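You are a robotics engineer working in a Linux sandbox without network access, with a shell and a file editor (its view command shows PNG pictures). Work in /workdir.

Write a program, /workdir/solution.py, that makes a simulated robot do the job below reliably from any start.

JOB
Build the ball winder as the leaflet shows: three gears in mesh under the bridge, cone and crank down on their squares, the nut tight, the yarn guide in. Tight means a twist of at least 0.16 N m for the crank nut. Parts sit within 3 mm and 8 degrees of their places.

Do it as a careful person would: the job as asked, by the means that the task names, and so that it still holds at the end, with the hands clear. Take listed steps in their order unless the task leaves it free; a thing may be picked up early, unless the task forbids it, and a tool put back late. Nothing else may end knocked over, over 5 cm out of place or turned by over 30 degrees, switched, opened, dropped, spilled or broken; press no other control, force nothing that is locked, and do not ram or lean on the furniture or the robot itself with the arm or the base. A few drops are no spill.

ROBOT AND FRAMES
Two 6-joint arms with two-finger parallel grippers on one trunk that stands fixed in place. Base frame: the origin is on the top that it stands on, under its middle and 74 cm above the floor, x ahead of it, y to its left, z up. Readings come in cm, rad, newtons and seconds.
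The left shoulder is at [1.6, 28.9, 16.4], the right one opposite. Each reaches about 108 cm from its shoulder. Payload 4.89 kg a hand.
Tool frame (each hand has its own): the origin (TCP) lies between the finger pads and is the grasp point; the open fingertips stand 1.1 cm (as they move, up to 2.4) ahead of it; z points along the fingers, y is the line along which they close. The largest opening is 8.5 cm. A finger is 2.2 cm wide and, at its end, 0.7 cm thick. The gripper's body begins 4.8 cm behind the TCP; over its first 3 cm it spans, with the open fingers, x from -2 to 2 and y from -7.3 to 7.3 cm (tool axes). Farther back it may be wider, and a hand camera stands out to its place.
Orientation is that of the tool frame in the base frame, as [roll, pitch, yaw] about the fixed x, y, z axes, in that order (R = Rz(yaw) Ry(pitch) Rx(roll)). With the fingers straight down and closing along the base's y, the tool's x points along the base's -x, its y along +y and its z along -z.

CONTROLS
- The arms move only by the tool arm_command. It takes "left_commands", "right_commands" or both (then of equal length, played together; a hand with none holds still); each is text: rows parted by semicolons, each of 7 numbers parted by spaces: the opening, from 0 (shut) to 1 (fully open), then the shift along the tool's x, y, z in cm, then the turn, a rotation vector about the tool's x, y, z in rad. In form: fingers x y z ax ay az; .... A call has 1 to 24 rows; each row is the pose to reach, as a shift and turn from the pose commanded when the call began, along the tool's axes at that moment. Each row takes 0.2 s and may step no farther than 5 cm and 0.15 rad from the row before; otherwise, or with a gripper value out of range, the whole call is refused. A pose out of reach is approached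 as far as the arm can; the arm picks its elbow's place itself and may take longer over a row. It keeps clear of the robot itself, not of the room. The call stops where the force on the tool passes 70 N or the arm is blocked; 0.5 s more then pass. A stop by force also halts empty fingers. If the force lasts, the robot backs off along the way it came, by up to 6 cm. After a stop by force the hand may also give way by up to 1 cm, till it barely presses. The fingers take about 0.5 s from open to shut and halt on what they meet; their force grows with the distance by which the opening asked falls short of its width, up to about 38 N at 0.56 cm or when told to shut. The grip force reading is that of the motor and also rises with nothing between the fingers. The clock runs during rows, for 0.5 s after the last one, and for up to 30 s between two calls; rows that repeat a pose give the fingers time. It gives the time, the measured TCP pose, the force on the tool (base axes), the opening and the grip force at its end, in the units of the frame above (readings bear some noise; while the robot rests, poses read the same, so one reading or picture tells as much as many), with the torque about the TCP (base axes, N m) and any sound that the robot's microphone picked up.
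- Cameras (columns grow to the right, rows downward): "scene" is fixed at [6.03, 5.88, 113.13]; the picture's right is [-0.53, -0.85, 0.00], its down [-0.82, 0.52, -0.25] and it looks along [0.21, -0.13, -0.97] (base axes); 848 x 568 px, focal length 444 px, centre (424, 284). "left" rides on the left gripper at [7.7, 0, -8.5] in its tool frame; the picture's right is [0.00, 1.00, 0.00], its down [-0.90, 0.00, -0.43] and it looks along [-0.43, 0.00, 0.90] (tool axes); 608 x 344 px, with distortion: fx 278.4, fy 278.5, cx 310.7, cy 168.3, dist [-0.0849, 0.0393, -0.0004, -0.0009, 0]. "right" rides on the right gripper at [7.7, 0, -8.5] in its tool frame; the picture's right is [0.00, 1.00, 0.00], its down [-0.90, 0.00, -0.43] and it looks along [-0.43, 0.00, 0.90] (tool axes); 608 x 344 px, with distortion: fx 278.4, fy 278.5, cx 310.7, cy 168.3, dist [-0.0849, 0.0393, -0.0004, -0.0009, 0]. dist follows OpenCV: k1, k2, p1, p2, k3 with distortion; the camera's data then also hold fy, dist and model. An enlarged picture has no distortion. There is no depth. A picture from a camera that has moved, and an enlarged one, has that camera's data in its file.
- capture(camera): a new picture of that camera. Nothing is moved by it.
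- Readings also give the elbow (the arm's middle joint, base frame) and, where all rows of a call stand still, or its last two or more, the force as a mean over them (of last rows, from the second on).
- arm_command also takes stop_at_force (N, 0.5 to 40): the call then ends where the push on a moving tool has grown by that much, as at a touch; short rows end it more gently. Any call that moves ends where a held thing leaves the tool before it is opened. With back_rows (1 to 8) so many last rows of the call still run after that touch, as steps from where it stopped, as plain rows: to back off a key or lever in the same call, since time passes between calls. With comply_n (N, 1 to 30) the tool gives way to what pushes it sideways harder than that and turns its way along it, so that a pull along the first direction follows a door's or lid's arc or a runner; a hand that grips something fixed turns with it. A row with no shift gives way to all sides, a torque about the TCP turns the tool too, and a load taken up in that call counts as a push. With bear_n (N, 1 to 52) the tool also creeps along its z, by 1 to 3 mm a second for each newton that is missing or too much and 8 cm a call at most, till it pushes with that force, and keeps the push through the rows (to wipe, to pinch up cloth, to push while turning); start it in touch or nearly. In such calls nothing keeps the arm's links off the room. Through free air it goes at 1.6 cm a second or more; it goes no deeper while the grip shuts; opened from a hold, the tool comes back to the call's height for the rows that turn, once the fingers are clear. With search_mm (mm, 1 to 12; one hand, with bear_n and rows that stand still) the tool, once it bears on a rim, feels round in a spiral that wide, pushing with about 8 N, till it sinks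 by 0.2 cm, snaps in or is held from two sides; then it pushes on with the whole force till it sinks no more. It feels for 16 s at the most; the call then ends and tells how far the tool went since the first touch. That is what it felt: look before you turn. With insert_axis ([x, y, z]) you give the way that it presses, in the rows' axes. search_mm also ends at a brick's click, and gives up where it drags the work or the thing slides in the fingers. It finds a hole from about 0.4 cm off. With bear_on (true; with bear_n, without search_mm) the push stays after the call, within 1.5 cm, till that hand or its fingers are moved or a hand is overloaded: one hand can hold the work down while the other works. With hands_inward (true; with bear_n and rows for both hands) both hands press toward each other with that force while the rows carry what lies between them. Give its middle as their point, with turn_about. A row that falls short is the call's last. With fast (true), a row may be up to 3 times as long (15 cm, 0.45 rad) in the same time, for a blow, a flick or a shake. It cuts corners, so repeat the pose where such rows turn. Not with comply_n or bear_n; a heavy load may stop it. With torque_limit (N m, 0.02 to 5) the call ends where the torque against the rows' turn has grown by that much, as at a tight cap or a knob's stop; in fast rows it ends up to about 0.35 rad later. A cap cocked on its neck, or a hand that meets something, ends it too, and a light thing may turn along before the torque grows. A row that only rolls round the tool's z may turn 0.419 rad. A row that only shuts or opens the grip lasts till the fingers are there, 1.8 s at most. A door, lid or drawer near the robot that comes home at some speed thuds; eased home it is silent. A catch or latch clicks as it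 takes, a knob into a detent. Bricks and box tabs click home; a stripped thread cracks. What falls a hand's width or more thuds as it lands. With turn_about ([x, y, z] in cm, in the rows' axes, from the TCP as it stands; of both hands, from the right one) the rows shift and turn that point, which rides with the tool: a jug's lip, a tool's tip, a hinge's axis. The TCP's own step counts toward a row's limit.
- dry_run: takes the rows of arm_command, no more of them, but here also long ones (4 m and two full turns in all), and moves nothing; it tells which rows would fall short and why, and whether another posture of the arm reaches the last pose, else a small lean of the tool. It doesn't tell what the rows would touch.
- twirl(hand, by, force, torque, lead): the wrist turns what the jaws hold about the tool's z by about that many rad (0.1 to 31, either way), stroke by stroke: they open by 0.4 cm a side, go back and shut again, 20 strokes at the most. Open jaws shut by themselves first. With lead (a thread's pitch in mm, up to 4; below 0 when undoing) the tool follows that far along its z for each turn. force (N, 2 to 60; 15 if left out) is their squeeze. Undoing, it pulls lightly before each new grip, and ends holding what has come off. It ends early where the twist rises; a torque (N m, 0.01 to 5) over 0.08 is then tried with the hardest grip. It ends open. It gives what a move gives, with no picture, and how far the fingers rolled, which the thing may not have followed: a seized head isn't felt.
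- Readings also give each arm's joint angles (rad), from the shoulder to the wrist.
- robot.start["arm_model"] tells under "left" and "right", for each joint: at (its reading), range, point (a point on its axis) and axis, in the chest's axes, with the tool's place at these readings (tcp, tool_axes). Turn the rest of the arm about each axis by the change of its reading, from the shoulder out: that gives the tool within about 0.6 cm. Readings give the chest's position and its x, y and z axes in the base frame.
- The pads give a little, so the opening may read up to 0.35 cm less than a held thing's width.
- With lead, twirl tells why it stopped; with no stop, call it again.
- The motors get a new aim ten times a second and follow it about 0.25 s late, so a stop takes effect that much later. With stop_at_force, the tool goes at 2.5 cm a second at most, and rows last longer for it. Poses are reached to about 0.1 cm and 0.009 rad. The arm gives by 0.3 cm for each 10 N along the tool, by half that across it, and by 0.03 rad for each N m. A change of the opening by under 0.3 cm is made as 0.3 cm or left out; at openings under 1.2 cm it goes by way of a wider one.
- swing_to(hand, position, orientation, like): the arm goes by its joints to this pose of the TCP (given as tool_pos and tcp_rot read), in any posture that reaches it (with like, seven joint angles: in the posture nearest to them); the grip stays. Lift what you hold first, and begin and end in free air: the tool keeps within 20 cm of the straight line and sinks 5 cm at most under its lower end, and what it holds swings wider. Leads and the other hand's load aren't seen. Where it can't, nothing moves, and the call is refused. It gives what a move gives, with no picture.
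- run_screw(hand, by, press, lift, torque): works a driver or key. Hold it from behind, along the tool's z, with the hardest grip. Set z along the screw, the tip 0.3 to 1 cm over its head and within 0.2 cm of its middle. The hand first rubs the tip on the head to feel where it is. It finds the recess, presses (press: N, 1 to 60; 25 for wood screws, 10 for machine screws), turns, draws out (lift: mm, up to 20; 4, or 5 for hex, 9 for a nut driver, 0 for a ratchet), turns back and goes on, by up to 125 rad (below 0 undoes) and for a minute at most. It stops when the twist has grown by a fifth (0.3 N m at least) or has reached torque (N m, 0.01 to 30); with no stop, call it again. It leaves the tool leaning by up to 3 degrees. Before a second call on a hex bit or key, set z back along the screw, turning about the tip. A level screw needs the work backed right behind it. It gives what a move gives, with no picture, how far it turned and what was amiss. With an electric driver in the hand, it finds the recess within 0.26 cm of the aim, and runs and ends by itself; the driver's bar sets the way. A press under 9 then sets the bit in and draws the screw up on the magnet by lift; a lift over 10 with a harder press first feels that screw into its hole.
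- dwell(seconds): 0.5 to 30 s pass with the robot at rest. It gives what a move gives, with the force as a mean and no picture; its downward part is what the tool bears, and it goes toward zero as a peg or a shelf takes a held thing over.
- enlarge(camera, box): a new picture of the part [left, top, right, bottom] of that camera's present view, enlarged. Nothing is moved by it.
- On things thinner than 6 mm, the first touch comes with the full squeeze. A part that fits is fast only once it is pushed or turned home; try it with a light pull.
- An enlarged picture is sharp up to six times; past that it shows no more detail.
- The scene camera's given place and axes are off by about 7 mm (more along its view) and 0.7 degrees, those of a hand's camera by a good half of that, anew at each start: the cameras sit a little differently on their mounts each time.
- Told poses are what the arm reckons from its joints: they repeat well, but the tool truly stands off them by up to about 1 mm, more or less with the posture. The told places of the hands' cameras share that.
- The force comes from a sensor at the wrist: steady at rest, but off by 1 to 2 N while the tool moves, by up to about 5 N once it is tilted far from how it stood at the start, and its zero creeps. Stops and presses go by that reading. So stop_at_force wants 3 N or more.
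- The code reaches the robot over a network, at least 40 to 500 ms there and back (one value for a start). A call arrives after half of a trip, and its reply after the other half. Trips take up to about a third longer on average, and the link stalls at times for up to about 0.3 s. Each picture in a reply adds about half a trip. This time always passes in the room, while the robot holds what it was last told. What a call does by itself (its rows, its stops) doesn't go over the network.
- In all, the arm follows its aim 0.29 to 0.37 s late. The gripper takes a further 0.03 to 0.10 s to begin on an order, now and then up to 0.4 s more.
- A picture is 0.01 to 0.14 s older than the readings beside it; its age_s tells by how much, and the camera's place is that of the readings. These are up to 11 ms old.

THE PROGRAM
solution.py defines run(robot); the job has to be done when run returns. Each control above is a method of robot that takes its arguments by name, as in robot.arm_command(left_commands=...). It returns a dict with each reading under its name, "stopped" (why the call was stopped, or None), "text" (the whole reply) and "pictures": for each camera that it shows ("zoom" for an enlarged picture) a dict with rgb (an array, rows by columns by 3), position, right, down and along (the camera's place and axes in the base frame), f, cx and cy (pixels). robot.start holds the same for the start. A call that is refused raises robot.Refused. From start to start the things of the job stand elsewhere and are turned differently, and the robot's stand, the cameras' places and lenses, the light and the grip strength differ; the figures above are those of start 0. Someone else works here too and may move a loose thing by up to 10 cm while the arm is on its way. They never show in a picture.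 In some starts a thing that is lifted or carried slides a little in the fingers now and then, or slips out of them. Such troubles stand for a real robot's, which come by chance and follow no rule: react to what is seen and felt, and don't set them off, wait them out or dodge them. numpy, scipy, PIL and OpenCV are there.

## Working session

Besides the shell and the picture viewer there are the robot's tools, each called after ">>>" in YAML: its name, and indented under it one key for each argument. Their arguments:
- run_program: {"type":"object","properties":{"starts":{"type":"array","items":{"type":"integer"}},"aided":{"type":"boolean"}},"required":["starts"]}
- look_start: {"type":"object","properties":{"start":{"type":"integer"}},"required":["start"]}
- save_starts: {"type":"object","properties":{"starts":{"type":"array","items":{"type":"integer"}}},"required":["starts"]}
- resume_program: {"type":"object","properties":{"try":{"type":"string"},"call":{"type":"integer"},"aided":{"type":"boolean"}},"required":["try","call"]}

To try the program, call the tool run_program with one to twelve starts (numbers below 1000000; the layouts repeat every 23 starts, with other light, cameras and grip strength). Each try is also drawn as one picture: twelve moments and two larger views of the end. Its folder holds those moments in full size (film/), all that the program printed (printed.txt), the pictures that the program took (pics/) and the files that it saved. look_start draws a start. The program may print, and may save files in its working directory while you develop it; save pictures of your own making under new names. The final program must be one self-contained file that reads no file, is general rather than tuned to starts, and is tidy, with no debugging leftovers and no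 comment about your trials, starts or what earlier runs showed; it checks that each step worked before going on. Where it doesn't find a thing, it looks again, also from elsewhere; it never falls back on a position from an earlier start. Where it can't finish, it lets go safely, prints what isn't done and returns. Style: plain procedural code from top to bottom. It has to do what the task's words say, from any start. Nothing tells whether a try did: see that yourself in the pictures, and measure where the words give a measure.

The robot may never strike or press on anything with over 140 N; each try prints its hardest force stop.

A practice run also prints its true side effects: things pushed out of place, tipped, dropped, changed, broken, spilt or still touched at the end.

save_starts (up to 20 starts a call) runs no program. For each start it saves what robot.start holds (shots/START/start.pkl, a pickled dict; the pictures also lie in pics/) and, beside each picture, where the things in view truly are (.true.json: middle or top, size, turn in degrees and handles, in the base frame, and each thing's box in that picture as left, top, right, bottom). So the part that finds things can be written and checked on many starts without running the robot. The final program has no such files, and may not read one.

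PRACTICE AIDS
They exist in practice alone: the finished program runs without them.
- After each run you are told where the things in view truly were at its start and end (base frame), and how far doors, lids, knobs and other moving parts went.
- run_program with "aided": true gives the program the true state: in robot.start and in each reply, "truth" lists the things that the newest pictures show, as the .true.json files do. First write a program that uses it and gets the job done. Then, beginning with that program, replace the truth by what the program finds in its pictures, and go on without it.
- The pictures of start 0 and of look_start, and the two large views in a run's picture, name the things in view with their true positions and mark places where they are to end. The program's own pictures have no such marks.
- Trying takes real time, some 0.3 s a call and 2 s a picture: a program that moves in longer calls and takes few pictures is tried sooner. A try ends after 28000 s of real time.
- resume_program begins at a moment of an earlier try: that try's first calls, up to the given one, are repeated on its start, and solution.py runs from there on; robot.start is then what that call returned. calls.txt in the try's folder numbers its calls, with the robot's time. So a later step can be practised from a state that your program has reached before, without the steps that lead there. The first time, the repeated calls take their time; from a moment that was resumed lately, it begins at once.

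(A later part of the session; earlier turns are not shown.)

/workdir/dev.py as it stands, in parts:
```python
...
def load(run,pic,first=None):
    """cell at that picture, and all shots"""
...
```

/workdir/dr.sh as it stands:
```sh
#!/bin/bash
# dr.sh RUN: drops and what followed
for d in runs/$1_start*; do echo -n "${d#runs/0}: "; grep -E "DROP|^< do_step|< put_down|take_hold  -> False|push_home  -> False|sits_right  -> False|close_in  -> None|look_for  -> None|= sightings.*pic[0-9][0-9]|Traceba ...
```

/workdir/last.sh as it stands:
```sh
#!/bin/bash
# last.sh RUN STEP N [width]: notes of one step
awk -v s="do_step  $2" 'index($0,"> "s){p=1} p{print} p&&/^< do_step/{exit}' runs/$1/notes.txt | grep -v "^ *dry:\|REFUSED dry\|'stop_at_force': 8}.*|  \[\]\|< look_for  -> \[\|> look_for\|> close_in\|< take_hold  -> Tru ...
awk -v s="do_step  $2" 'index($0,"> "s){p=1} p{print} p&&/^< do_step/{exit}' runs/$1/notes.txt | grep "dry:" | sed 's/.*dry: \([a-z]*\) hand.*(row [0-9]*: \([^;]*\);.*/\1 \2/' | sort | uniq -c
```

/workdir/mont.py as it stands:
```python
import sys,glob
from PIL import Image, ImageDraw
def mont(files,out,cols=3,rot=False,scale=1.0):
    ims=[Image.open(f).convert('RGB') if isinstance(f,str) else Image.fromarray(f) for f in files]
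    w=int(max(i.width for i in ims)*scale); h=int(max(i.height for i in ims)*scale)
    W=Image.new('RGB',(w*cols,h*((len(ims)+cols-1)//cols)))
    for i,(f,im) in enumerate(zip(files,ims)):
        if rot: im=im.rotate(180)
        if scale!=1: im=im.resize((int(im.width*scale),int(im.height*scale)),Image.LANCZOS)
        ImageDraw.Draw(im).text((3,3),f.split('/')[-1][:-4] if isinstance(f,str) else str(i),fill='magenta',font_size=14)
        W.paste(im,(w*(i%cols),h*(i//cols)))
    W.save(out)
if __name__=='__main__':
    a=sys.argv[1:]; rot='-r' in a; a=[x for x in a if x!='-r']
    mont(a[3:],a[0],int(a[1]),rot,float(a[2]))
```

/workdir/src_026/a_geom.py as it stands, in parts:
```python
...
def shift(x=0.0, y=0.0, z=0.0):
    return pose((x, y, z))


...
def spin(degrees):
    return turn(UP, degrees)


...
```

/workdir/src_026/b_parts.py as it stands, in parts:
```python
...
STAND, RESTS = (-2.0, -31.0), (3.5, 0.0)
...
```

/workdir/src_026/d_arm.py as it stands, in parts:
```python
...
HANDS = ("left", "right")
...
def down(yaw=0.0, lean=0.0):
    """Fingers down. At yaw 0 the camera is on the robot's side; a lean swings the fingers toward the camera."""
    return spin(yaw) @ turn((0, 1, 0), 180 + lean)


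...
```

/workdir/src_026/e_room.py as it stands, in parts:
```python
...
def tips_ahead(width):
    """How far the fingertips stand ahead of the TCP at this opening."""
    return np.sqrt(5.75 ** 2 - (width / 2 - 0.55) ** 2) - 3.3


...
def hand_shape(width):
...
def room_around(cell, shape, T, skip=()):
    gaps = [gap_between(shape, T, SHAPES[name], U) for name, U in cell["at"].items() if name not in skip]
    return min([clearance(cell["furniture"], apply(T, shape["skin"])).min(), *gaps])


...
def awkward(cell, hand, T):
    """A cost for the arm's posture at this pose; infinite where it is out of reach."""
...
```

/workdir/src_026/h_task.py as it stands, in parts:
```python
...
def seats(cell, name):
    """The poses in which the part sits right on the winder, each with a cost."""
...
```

```bash
cd /workdir; ./dr.sh 027
```

```text
27_start35: ok 
   idler (26 5 13) [29.9 12.9 3.6] tilt 5 : sv sv sv LF! ok 
   small (22 -2 12) [26.9 1.7 4.5] tilt 0 : sv sv sv ok 
   bridge (25 2 13) [34.0 2.2 2.2] tilt 0 : sv 
   bridge (30 2 13) [33.9 2.2 2.2] tilt 0 : sv ok 
   crank (21 8 12) [35.4 7.6 2.0] tilt 100 : sv pd 
   crank (20 8 12) [9.6 1.5 1.3] tilt 90 : sv sv pd pd ok 
   cone (38 -13 16) [40.6 -16.8 4.9] tilt 0 : sv 
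   cone (35 -11 16) [40.5 -16.8 4.9] tilt 0 : sv ok 
27_start47: ok 
   idler (30 6 14) [33.8 13.1 2.1] tilt 0 : sv 
   idler (25 -0 13) [30.1 5.7 3.6] tilt 6 : sv ok 
   nut (25 -7 13) [25.1 -9.8 3.4] tilt 39 : sv sv sv LF! ok PUSH! PUSH! ok 
27_start56: 
   large (27 3 13) [23.7 4.2 6.6] tilt 58 : sv sv sv LF! ok 
   small (41 -1 8) [44.6 -0.9 3.3] tilt 0 : sv ok PUSH! SIT! sv sv sv LF! ok pd ok 
   guide (30 -18 13) [34.4 -16.8 1.5] tilt 90 : sv TH! pd sv pd sv CI! pd pd sv CI! ok 
27_start57: 
   large (25 6 13) [22.0 12.7 4.0] tilt 11 : sv ok 
   idler (27 -3 13) [34.0 1.5 2.9] tilt 17 : sv ok 
   bridge (31 -1 13) [38.6 -2.8 2.2] tilt 0 : sv ok pd ok pd ok 
   cone (41 -18 16) [45.1 -24.6 4.9] tilt 0 : sv 
   cone (28 -8 16) [39.4 -13.8 5.3] tilt 6 : sv ok 
   guide (30 -20 13) [35.5 -18.6 1.5] tilt 90 : sv slip pd sv pd sv CI! CI! CI! CI! CI! ok 
27_start59: ok 
   idler (36 19 14) [35.2 28.2 2.1] tilt 0 : sv 
   idler (30 1 13) [34.5 8.4 2.8] tilt 15 : sv ok 
   small (31 -1 11) [35.0 6.0 3.3] tilt 0 : sv 
   small (28 -6 11) [35.0 -2.6 2.6] tilt 119 : sv pd ok 
   cone (34 -13 16) [38.7 -18.6 4.9] tilt 0 : sv 
   cone (30 -9 16) [37.0 -16.5 4.9] tilt 0 : sv ok 
   guide (28 -15 13) [34.6 -14.7 1.5] tilt 90 : sv CI! CI! CI! CI! CI! CI! CI! ok 
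27_start61: 
   large (24 28 11) [20.7 35.1 3.3] tilt 0 : sv 
   large (24 12 13) [25.8 21.2 3.3] tilt 0 : sv ok TH! sv ok 
   bridge (22 3 11) [27.7 3.0 2.6] tilt 48 : sv CI! CI! CI! CI! CI! CI! CI! ok 
   crank (22 4 12) [22.1 -6.5 4.8] tilt 106 : sv sv sv LF! ok pd 
   nut (22 8 12) [24.6 6.3 4.2] tilt 1 : sv sv sv LF! ok 
   guide (27 -19 13) [33.4 -20.4 1.5] tilt 90 : sv CI! TH! CI! pd sv sv sv pd pd pd ok 
27_start63: 
   large (22 27 11) [20.4 33.5 3.3] tilt 0 : sv 
   large (25 23 13) [22.8 30.7 3.3] tilt 0 : sv ok 
   nut (27 -3 16) [29.2 -8.2 1.9] tilt 0 : sv 
   nut (24 6 12) [32.8 4.1 1.9] tilt 180 : sv SIT! SIT! SIT! SIT! SIT! SIT! ok 
   guide (25 -13 14) [29.6 -11.9 1.5] tilt 90 : sv pd ok 
27_start65: 
   large (23 7 13) [29.2 13.8 4.2] tilt 14 : sv 
   large (23 8 13) [29.3 13.7 4.1] tilt 13 : sv ok 
   idler (32 25 13) [31.6 31.5 2.1] tilt 0 : sv ok 
   small (22 -2 12) [26.9 -0.2 4.5] tilt 0 : sv ok slip sv CI! CI! CI! CI! CI! CI! CI! ok pd 
   crank (35 -6 13) [40.3 -10.9 2.0] tilt 100 : sv pd pd 
   crank (20 8 13) [28.8 4.5 5.0] tilt 42 : sv ok 
   nut (22 8 12) [24.0 3.8 7.2] tilt 90 : sv sv sv LF! ok 
   cone (22 -2 16) [30.0 -8.0 5.6] tilt 12 : sv 
   cone (27 -5 15) [30.6 -8.4 5.6] tilt 11 : sv ok 
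   guide (26 -16 13) [29.6 -12.2 1.5] tilt 90 : sv sv sv LF! ok 
```

```bash
cd /workdir && ./last.sh 027_start65 bridge 40 180 | grep -v is_seated | head -24; ./last.sh 027_start59 guide 14 180 | tail -7; ./last.sh 027_start57 guide 50 180 | tail -42 | grep -v "is_seated\|sightings"| head -32
```

```text
> do_step bridge #297 t=432
 = locate bridge [pic56] (34.27 2.00 1.70 h0.0 t0.0) -> [0.77 (34.28 2.07 1.82 h-0.3 t0.1)] 
 refined bridge [pic57] 0.69 (34.26 2.03 1.82 h-0.4 t0.3) by [-0.02 -0.04 -0. ] [ 0.26 0.06 -0.11]
 refined bridge [pic56 pic57] 0.72 (34.27 2.06 1.83 h-0.3 t0.5) by [0.01 0.04 0.01] [-0.15 0.39 0.1 ]
 < close_in -> plan[left direct=True cost=1.1 w=5.6/7.8 G=(0.00 -0.50 1.99 h-90.0 t0.0)] 
 #311 t=455 {} [22.73, 3.44, 11.69] F [0.1, -0.2, -0.3] M [0.02, -0.01, 0.05] w 0.0 | row 6 (left hand): the held thing left the tool; the commanded pose is now []
 > lose left #311 t=455
 < lose -> False 
 < fit_part -> False 
 = sightings bridge [pic58 pic59 pic60 pic61] -> [[0.44 (26.17 -0.17 1.70 h0.0 t0.0)] [0.34 (21.83 2.97 1.70 h0.0 t0.0)] [0.33 (26.40 5.49 1.70 h4.0 t0.0)] [0.21 (16.97 1.26 0.80 h
 = locate bridge [pic62] (26.17 -0.17 1.70 h0.0 t0.0) -> [0.34 (25.59 0.39 5.55 h-9.8 t60.2)] (8s)
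 = locate bridge [pic62 pic63] (26.17 -0.17 1.70 h0.0 t0.0) -> [0.20 (25.87 0.68 2.21 h-3.6 t49.0)] (17s)
 = locate bridge [pic64] (26.40 5.49 1.70 h4.0 t0.0) -> [0.35 (25.63 6.08 9.79 h33.5 t101.8)] (9s)
 = locate bridge [pic64 pic65] (26.40 5.49 1.70 h4.0 t0.0) -> [0.85 (25.79 4.06 1.68 h179.9 t1.9)] (19s)
 < close_in -> None (6s)
 = locate bridge [pic66] (25.79 4.06 1.68 h179.9 t1.9) -> [0.75 (25.77 2.26 2.14 h179.8 t4.8)] (9s)
 < close_in -> None (6s)
 = locate bridge [pic67] (25.77 2.26 2.14 h179.8 t4.8) -> [0.28 (25.74 2.32 2.52 h179.9 t7.3)] (9s)
 = locate bridge [pic67 pic68] (25.77 2.26 2.14 h179.8 t4.8) -> [0.72 (25.81 1.50 1.81 h179.9 t3.5)] (17s)
 < close_in -> None (7s)
 = locate bridge [pic69] (25.81 1.50 1.81 h179.9 t3.5) -> [0.37 (25.79 0.58 2.12 h180.0 t3.8)] (8s)
 = locate bridge [pic69 pic70] (25.81 1.50 1.81 h179.9 t3.5) -> [0.69 (25.83 0.63 1.80 h-0.1 t1.7)] (18s)
 < close_in -> None (6s)
 = locate bridge [pic71] (25.83 0.63 1.80 h-0.1 t1.7) -> [0.43 (25.79 0.64 2.07 h-0.1 t3.5)] (8s)
 > lose right #560 t=1034
 < lose -> False 
 < fit_part -> False 
 = locate guide [pic100] (27.61 -14.22 0.90 h-179.5 t0.0) -> [0.31 (27.34 -14.65 1.96 h90.2 t23.5)] (5s)
 = locate guide [pic100 pic101] (27.61 -14.22 0.90 h-179.5 t0.0) -> [0.19 (26.21 -12.55 11.73 h90.3 t2.0)] (11s)
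 = sightings guide [pic102 pic103 pic104 pic105] -> [[0.34 (32.85 -15.35 1.30 h90.0 t0.0)] [0.29 (34.00 -33.00 1.30 h75.0 t0.0)] [0.20 (13.20 -60.45 0.40 h60.0 t0.0)] [0.20 (34.95 
 = locate guide [pic106] (32.85 -15.35 1.30 h90.0 t0.0) -> [0.33 (35.18 -15.74 0.84 h113.7 t3.6)] (6s)
 < lose -> False 
 < fit_part -> False 
 = locate guide [pic97] (28.29 -15.23 0.90 h176.2 t0.0) -> [0.20 (26.36 -15.27 1.07 h127.6 t3.0)] (6s)
 = locate guide [pic102] (34.40 -20.35 1.30 h45.0 t0.0) -> [0.31 (37.21 -16.34 5.90 h64.5 t54.5)] (5s)
 = locate guide [pic102 pic103] (34.40 -20.35 1.30 h45.0 t0.0) -> [0.57 (32.24 -22.70 1.51 h-35.9 t93.0)] (10s)
 refined guide [pic104] 0.38 (32.11 -22.88 1.30 h-34.7 t96.1) by [-0.16 -0.18 -0.49] [-2.96 1.3 0.4 ]
 = locate guide [pic104] (32.24 -22.70 1.51 h-35.9 t93.0) -> [0.56 (32.13 -22.87 1.29 h-35.9 t90.7)] (5s)
 refined guide [pic102 pic103 pic104] 0.48 (32.18 -22.81 1.33 h-36.0 t90.1) by [0.05 0.07 0.1 ] [ 0.61 -0.25 0.12]
 < close_in -> plan[right direct=False cost=20.5 w=3.2/5.4 G=(-0.11 2.30 8.25 h-86.3 t33.0)] (10s)
 > put_down guide plan[right direct=False cost=20.5 w=3.2/5.4 G=(-0.11 2.30 8.25 h-86.3 t33.0)] #571 t=997
 refined guide [pic105] 0.45 (32.21 -22.86 4.30 h-36.5 t90.1) by [-0.04 -0.04 -0.05] [0.45 0.71 0.65]
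 refined guide [pic105] 0.48 (32.21 -22.85 4.29 h139.5 t88.4) by [0.03 0.04 0.15] [ 1.8 -0.39 0.59]
 refined guide [pic105] 0.48 (32.21 -22.84 4.29 h139.4 t88.1) by [-0.03 -0.03 -0.29] [-1.11 1.97 0.64]
 refined guide [pic105] 0.48 (32.03 -23.06 4.03 h-34.9 t92.7) by [ 0.02 -0. 0.06] [ 0.37 -1.69 0.39]
 #575 t=1002 {} [38.2, -17.27, 13.21] F [1.1, 0.0, -0.7] M [-0.01, 0.15, -0.05] w 0.0 | row 14 (right hand): the held thing left the tool; the commanded pose is no []
 > lose right #575 t=1002
 < lose -> False 
 < put_down -> False 
 = locate guide [pic106] (39.12 -17.61 0.90 h102.0 t0.0) -> [0.33 (34.97 -17.83 7.52 h50.8 t56.0)] (4s)
 = locate guide [pic106 pic107] (39.12 -17.61 0.90 h102.0 t0.0) -> [0.22 (42.42 -12.26 1.44 h135.4 t89.7)] (10s)
 = locate guide [pic112] (39.30 -15.75 1.30 h45.0 t0.0) -> [0.25 (42.18 -12.36 0.87 h34.3 t52.7)] (5s)
 = locate guide [pic112 pic113] (39.30 -15.75 1.30 h45.0 t0.0) -> [0.36 (36.41 -18.18 1.84 h-32.6 t93.7)] (10s)
 refined guide [pic114] 0.50 (36.50 -18.18 1.54 h-44.4 t90.3) by [0.02 0.09 0.02] [11.76 6.58 0.87]
 refined guide [pic112 pic113 pic114] 0.43 (36.45 -18.21 1.43 h134.3 t89.8) by [-0.06 -0.03 -0.07] [0.78 0.15 0.08]
 refined guide [pic115] 0.53 (36.48 -18.21 1.57 h-44.5 t90.3) by [-0.02 -0.03 0.02] [ 0.06 0.07 -0.03]
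 refined guide [pic113 pic114 pic115] 0.45 (36.46 -18.21 1.43 h-43.4 t90.6) by [-0.01 -0.01 -0.17] [-1.02 -0.48 0.02]
 < close_in -> plan[right direct=False cost=20.4 w=3.2/5.4 G=(-0.03 2.36 7.86 h-89.0 t60.3)] (7s)
 > put_down guide plan[right direct=False cost=20.4 w=3.2/5.4 G=(-0.03 2.36 7.86 h-89.0 t60.3)] #624 t=1094
 refined guide [pic116] 0.47 (36.40 -18.34 4.31 h132.3 t88.9) by [-0.03 -0.09 -0.07] [ 0.04 -1.78 -0.07]
 refined guide [pic116] 0.48 (36.36 -18.35 4.31 h-46.1 t91.3) by [ 0.03 -0.01 -0.04] [ 0.28 1.9 -0.2 ]
 refined guide [pic116] 0.48 (36.38 -18.38 4.15 h131.4 t87.9) by [0.08 0. 0.06] [-2.73 -0.24 -0.17]
 refined guide [pic116] 0.49 (36.36 -18.34 4.32 h-46.3 t91.4) by [-0.04 -0.08 -0.07] [ 3.13 -0.83 -0.33]
```

```bash
cd /workdir && cat > t21.py <<'EOF'
from dev import *
items=[('65',66),('59',108),('57',104),('35',None),('47',None),('56',None),('61',None)]
def after_drop(run,name,which=0):
    import re
    txt=open(run+'/notes.txt').read().split('DROP '+name)[which+1]
    return [int(x) for x in re.findall(r'pic(\d+)',txt)]
ims=[]
for st,name,w in [('35','idler',0),('47','nut',0),('56','large',0),('61','bridge',0),('61','crank',0),('61','nut',0),('65','nut',0),('59','guide',0)]:
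    run='runs/027_start'+st; k=after_drop(run,name,w)[0]
    cell,S,L,PP=load(run,k); print(st,name,k); ims.append(S[k]['rgb'][::-1,::-1].copy())
cell,S,L,PP=load('runs/027_start65',66); ims.append(S[66]['rgb'][::-1,::-1].copy())
mont(ims,'v.png',3)
EOF
python3 t21.py
```

```text
35 idler 18
47 nut 56
56 large 12
61 bridge 51
61 crank 64
61 nut 91
65 nut 108
59 guide 100
```

View /workdir/v.png

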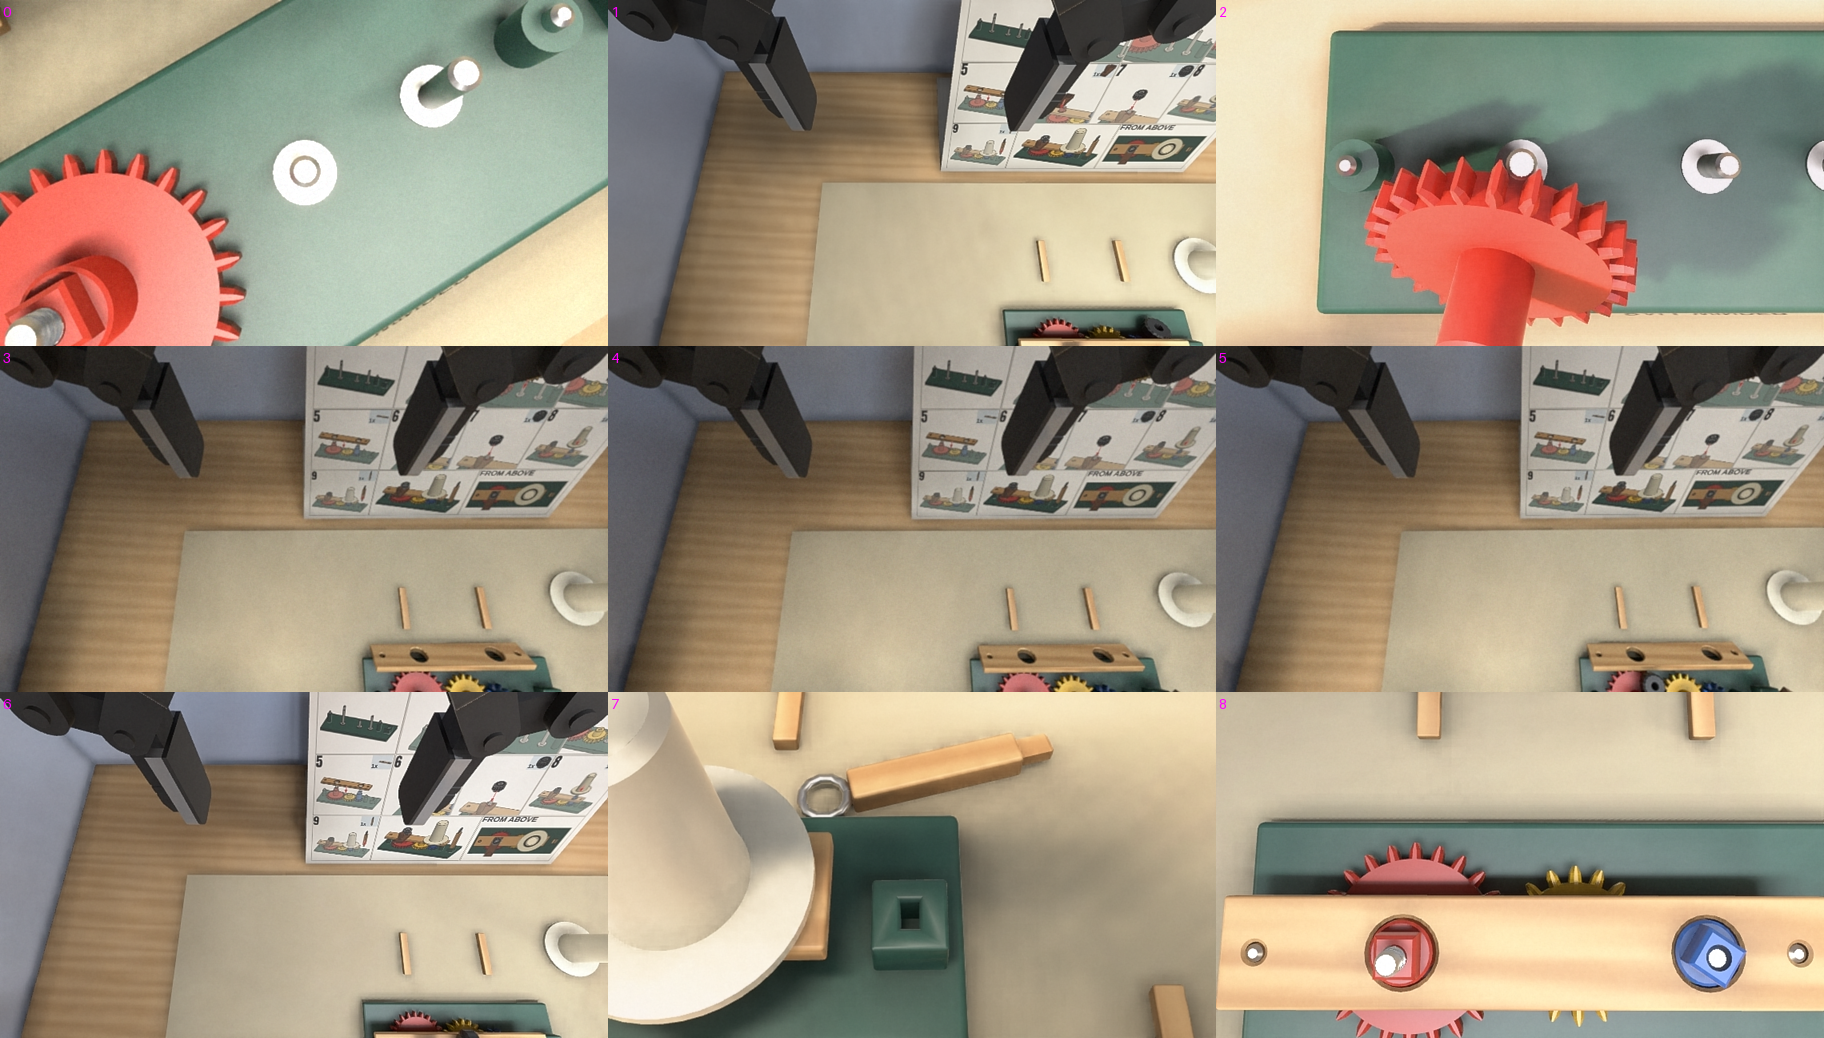

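```bash
cd /workdir && ./last.sh 027_start63 guide 50 180 | grep -v "refined\|sightings" | tail -17;  ./last.sh 027_start63 nut 400 170 | grep -A22 "tilt 180" | grep -v "sightings" | tail -19
```

```text
 = locate guide [pic139] (28.70 -10.75 1.30 h90.0 t0.0) -> [0.25 (27.31 -10.03 0.50 h0.7 t23.5)] (6s)
 = locate guide [pic139 pic140] (28.70 -10.75 1.30 h90.0 t0.0) -> [0.41 (26.91 -16.38 1.42 h-30.2 t90.2)] (12s)
 < close_in -> plan[right direct=False cost=19.9 w=3.2/5.4 G=(-0.05 2.32 8.14 h-88.4 t45.2)] (4s)
 = is_seated guide -> False off [ -4.01 7.22 -1.3 88.15 -24.44 -26.31] 
 > put_down guide plan[right direct=False cost=19.9 w=3.2/5.4 G=(-0.05 2.32 8.14 h-88.4 t45.2)] #872 t=2783
 #877 t=2795 {stop_at_force: 5} [35.86, -17.84, 8.95] F [0.6, 1.7, 1.6] M [-0.11, 0.15, -0.08] w 1.39 | row 12 (right hand) []
 < put_down -> None 
 = locate guide [pic143] (37.78 -18.92 0.80 h58.6 t0.1) -> [0.49 (37.56 -18.73 0.97 h59.4 t0.5)] (4s)
 < close_in -> plan[right direct=True cost=1.0 w=3.0/5.2 G=(-0.00 0.00 8.65 h0.0 t0.0)] 
 = follow_base [pic145] -> True (22.66 2.00 -0.01 h0.5 t0.0) sup 0.73 
 #898 t=2836 {comply_n: 2, stop_at_force: 18} [22.9, -9.22, 11.08] F [-1.9, -0.7, 9.3] M [-0.16, 0.05, 0.03] w 1.19 | []
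 < push_home -> True 
 < fit_part -> True 
 = follow_base [pic147] -> True (22.63 2.00 -0.02 h0.6 t0.0) sup 0.74 
 = is_seated guide -> True off [ 0.02 0.05 0.02 0.01 -0.62 -0.31] 
 < sits_right -> True 
< do_step -> True (59s)
 < fit_part -> False 
 = locate nut [pic66] (32.90 4.35 0.90 h0.0 t0.0) -> [0.64 (32.62 4.02 0.68 h-3.6 t4.7)] 
 refined nut [pic67] 0.52 (32.80 4.13 0.64 h-3.8 t0.1) by [ 0.15 0.04 -0.03] [ 4.22 -2.22 -0.18]
 refined nut [pic66 pic67] 0.36 (32.80 4.11 0.69 h-3.8 t0.6) by [-0.01 -0.02 0.05] [-0.05 -0.52 0. ]
 < close_in -> plan[right direct=True cost=1.1 w=4.6/6.8 G=(-0.00 -0.00 2.69 h67.5 t0.0)] (4s)
 = follow_base [pic68] -> True (22.75 2.02 -0.01 h0.4 t0.0) sup 0.80 
 refined nut [pic69] 0.39 (22.76 8.37 9.71 h0.2 t0.8) by [0.03 0.08 0.03] [0.6 0.22 0.09]
 refined nut [pic69] 0.38 (22.76 8.37 9.71 h0.2 t0.8) by [-0.01 -0.01 0.03] [0.61 0.2 0.09]
 refined nut [pic69] 0.38 (22.76 8.37 9.71 h0.2 t0.8) by [-0.02 -0.03 0.04] [-3.04 1.71 0.1 ]
 refined nut [pic69] 0.30 (22.82 8.52 9.73 h0.0 t11.5) by [-0.03 -0.07 0.04] [-0.2 1.28 0.07]
 #361 t=625 {comply_n: 2, stop_at_force: 5} [22.72, 8.17, 10.43] F [0.3, -0.3, -0.1] M [0.04, 0.02, 0.02] w 2.75 | []
 < push_home -> True 
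 < fit_part -> True 
 > tighten right #361 t=625
 #362 t=686 twirl {hand: right, by: 15.707963267948966, lead: 1.25, torque: 0.21} [22.72, 8.26, 10.37] F [0.9, -0.3, 0.3] M [0.03, 0.12, 0.01] w 4.15 | [fingers rolled: 1
 refined nut [pic70] 0.17 (22.60 8.31 7.69 h9.4 t6.5) by [-0.05 0.04 -0.03] [-0.78 6.46 9.45]
 < tighten -> False 
 = follow_base [pic71] -> True (22.74 2.00 -0.01 h0.4 t0.0) sup 0.87 
 refined nut [pic72] 0.19 (22.53 8.28 7.18 h5.7 t13.4) by [ 0. 0.06 -0.53] [-6.62 4.16 -3.37]
```

```bash
cd /workdir && cat > t23.py <<'EOF'
from dev import *
for run,pic in (('runs/027_start59',100),('runs/027_start63',139),('runs/027_start47',92)):
    cell,S,L,PP=load(run,pic); cell['held']={}; cell['at'].pop('guide',None)
    print(run,cell['at']['base'][:2,3])
    stand=cell['at']['board']@shift(*STAND,1.3)@spin(90)
    for tname,T0 in (('seat',seats(cell,'guide')[0][1]),('stand',stand)):
      for first,w in ((90,1.38),(0,1.2)):
        out=[]
        for lean in (30,40,50,60):
            best=[]
            for hand in HANDS:
                b=np.inf
                for yaw in (first,first+180):
                    for sg in (1,-1):
                        tool=T0@shift(0,0,5.5)@down(yaw,sg*lean)@shift(0,0,-0.4-tips_ahead(w))
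                        if room_around(cell,hand_shape(w+0.9),tool,['guide'])>0.1: b=min(b,awkward(cell,hand,tool))
                best.append(round(float(b),1))
            out.append((lean,best))
        print('  ',tname,first,out)
EOF
python3 t23.py
```

```text
runs/027_start59 [27.534 -2.998]
   seat 90 [(30, [2.3, 3.6]), (40, [2.9, 4.6]), (50, [3.7, 6.0]), (60, [6.1, 9.2])]
   seat 0 [(30, [2.5, 2.2]), (40, [3.1, 2.8]), (50, [3.7, 3.5]), (60, [4.3, 4.1])]
   stand 90 [(30, [4.9, 2.1]), (40, [7.2, 2.7]), (50, [inf, 3.4]), (60, [inf, 4.0])]
   stand 0 [(30, [2.4, 2.5]), (40, [3.0, 3.1]), (50, [3.7, 3.7]), (60, [4.3, 4.2])]
runs/027_start63 [22.636  1.937]
   seat 90 [(30, [2.3, 3.7]), (40, [2.9, 11.5]), (50, [3.5, inf]), (60, [4.4, inf])]
   seat 0 [(30, [2.5, 2.3]), (40, [3.1, 2.9]), (50, [3.7, 3.5]), (60, [4.3, 4.1])]
   stand 90 [(30, [2.6, 2.0]), (40, [3.2, 2.7]), (50, [4.7, 3.3]), (60, [6.6, 4.0])]
   stand 0 [(30, [2.3, 2.7]), (40, [3.0, 3.3]), (50, [3.6, 3.8]), (60, [4.3, 4.4])]
runs/027_start47 [22.77  -2.956]
   seat 90 [(30, [4.6, 4.1]), (40, [9.0, 13.4]), (50, [11.2, inf]), (60, [11.6, inf])]
   seat 0 [(30, [2.5, 2.2]), (40, [3.1, 2.9]), (50, [3.7, 3.5]), (60, [4.3, 4.1])]
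   stand 90 [(30, [3.5, 2.1]), (40, [5.3, 2.7]), (50, [7.4, 3.4]), (60, [inf, 4.0])]
   stand 0 [(30, [2.3, 2.8]), (40, [3.0, 3.3]), (50, [3.6, 3.9]), (60, [4.2, 4.4])]
```

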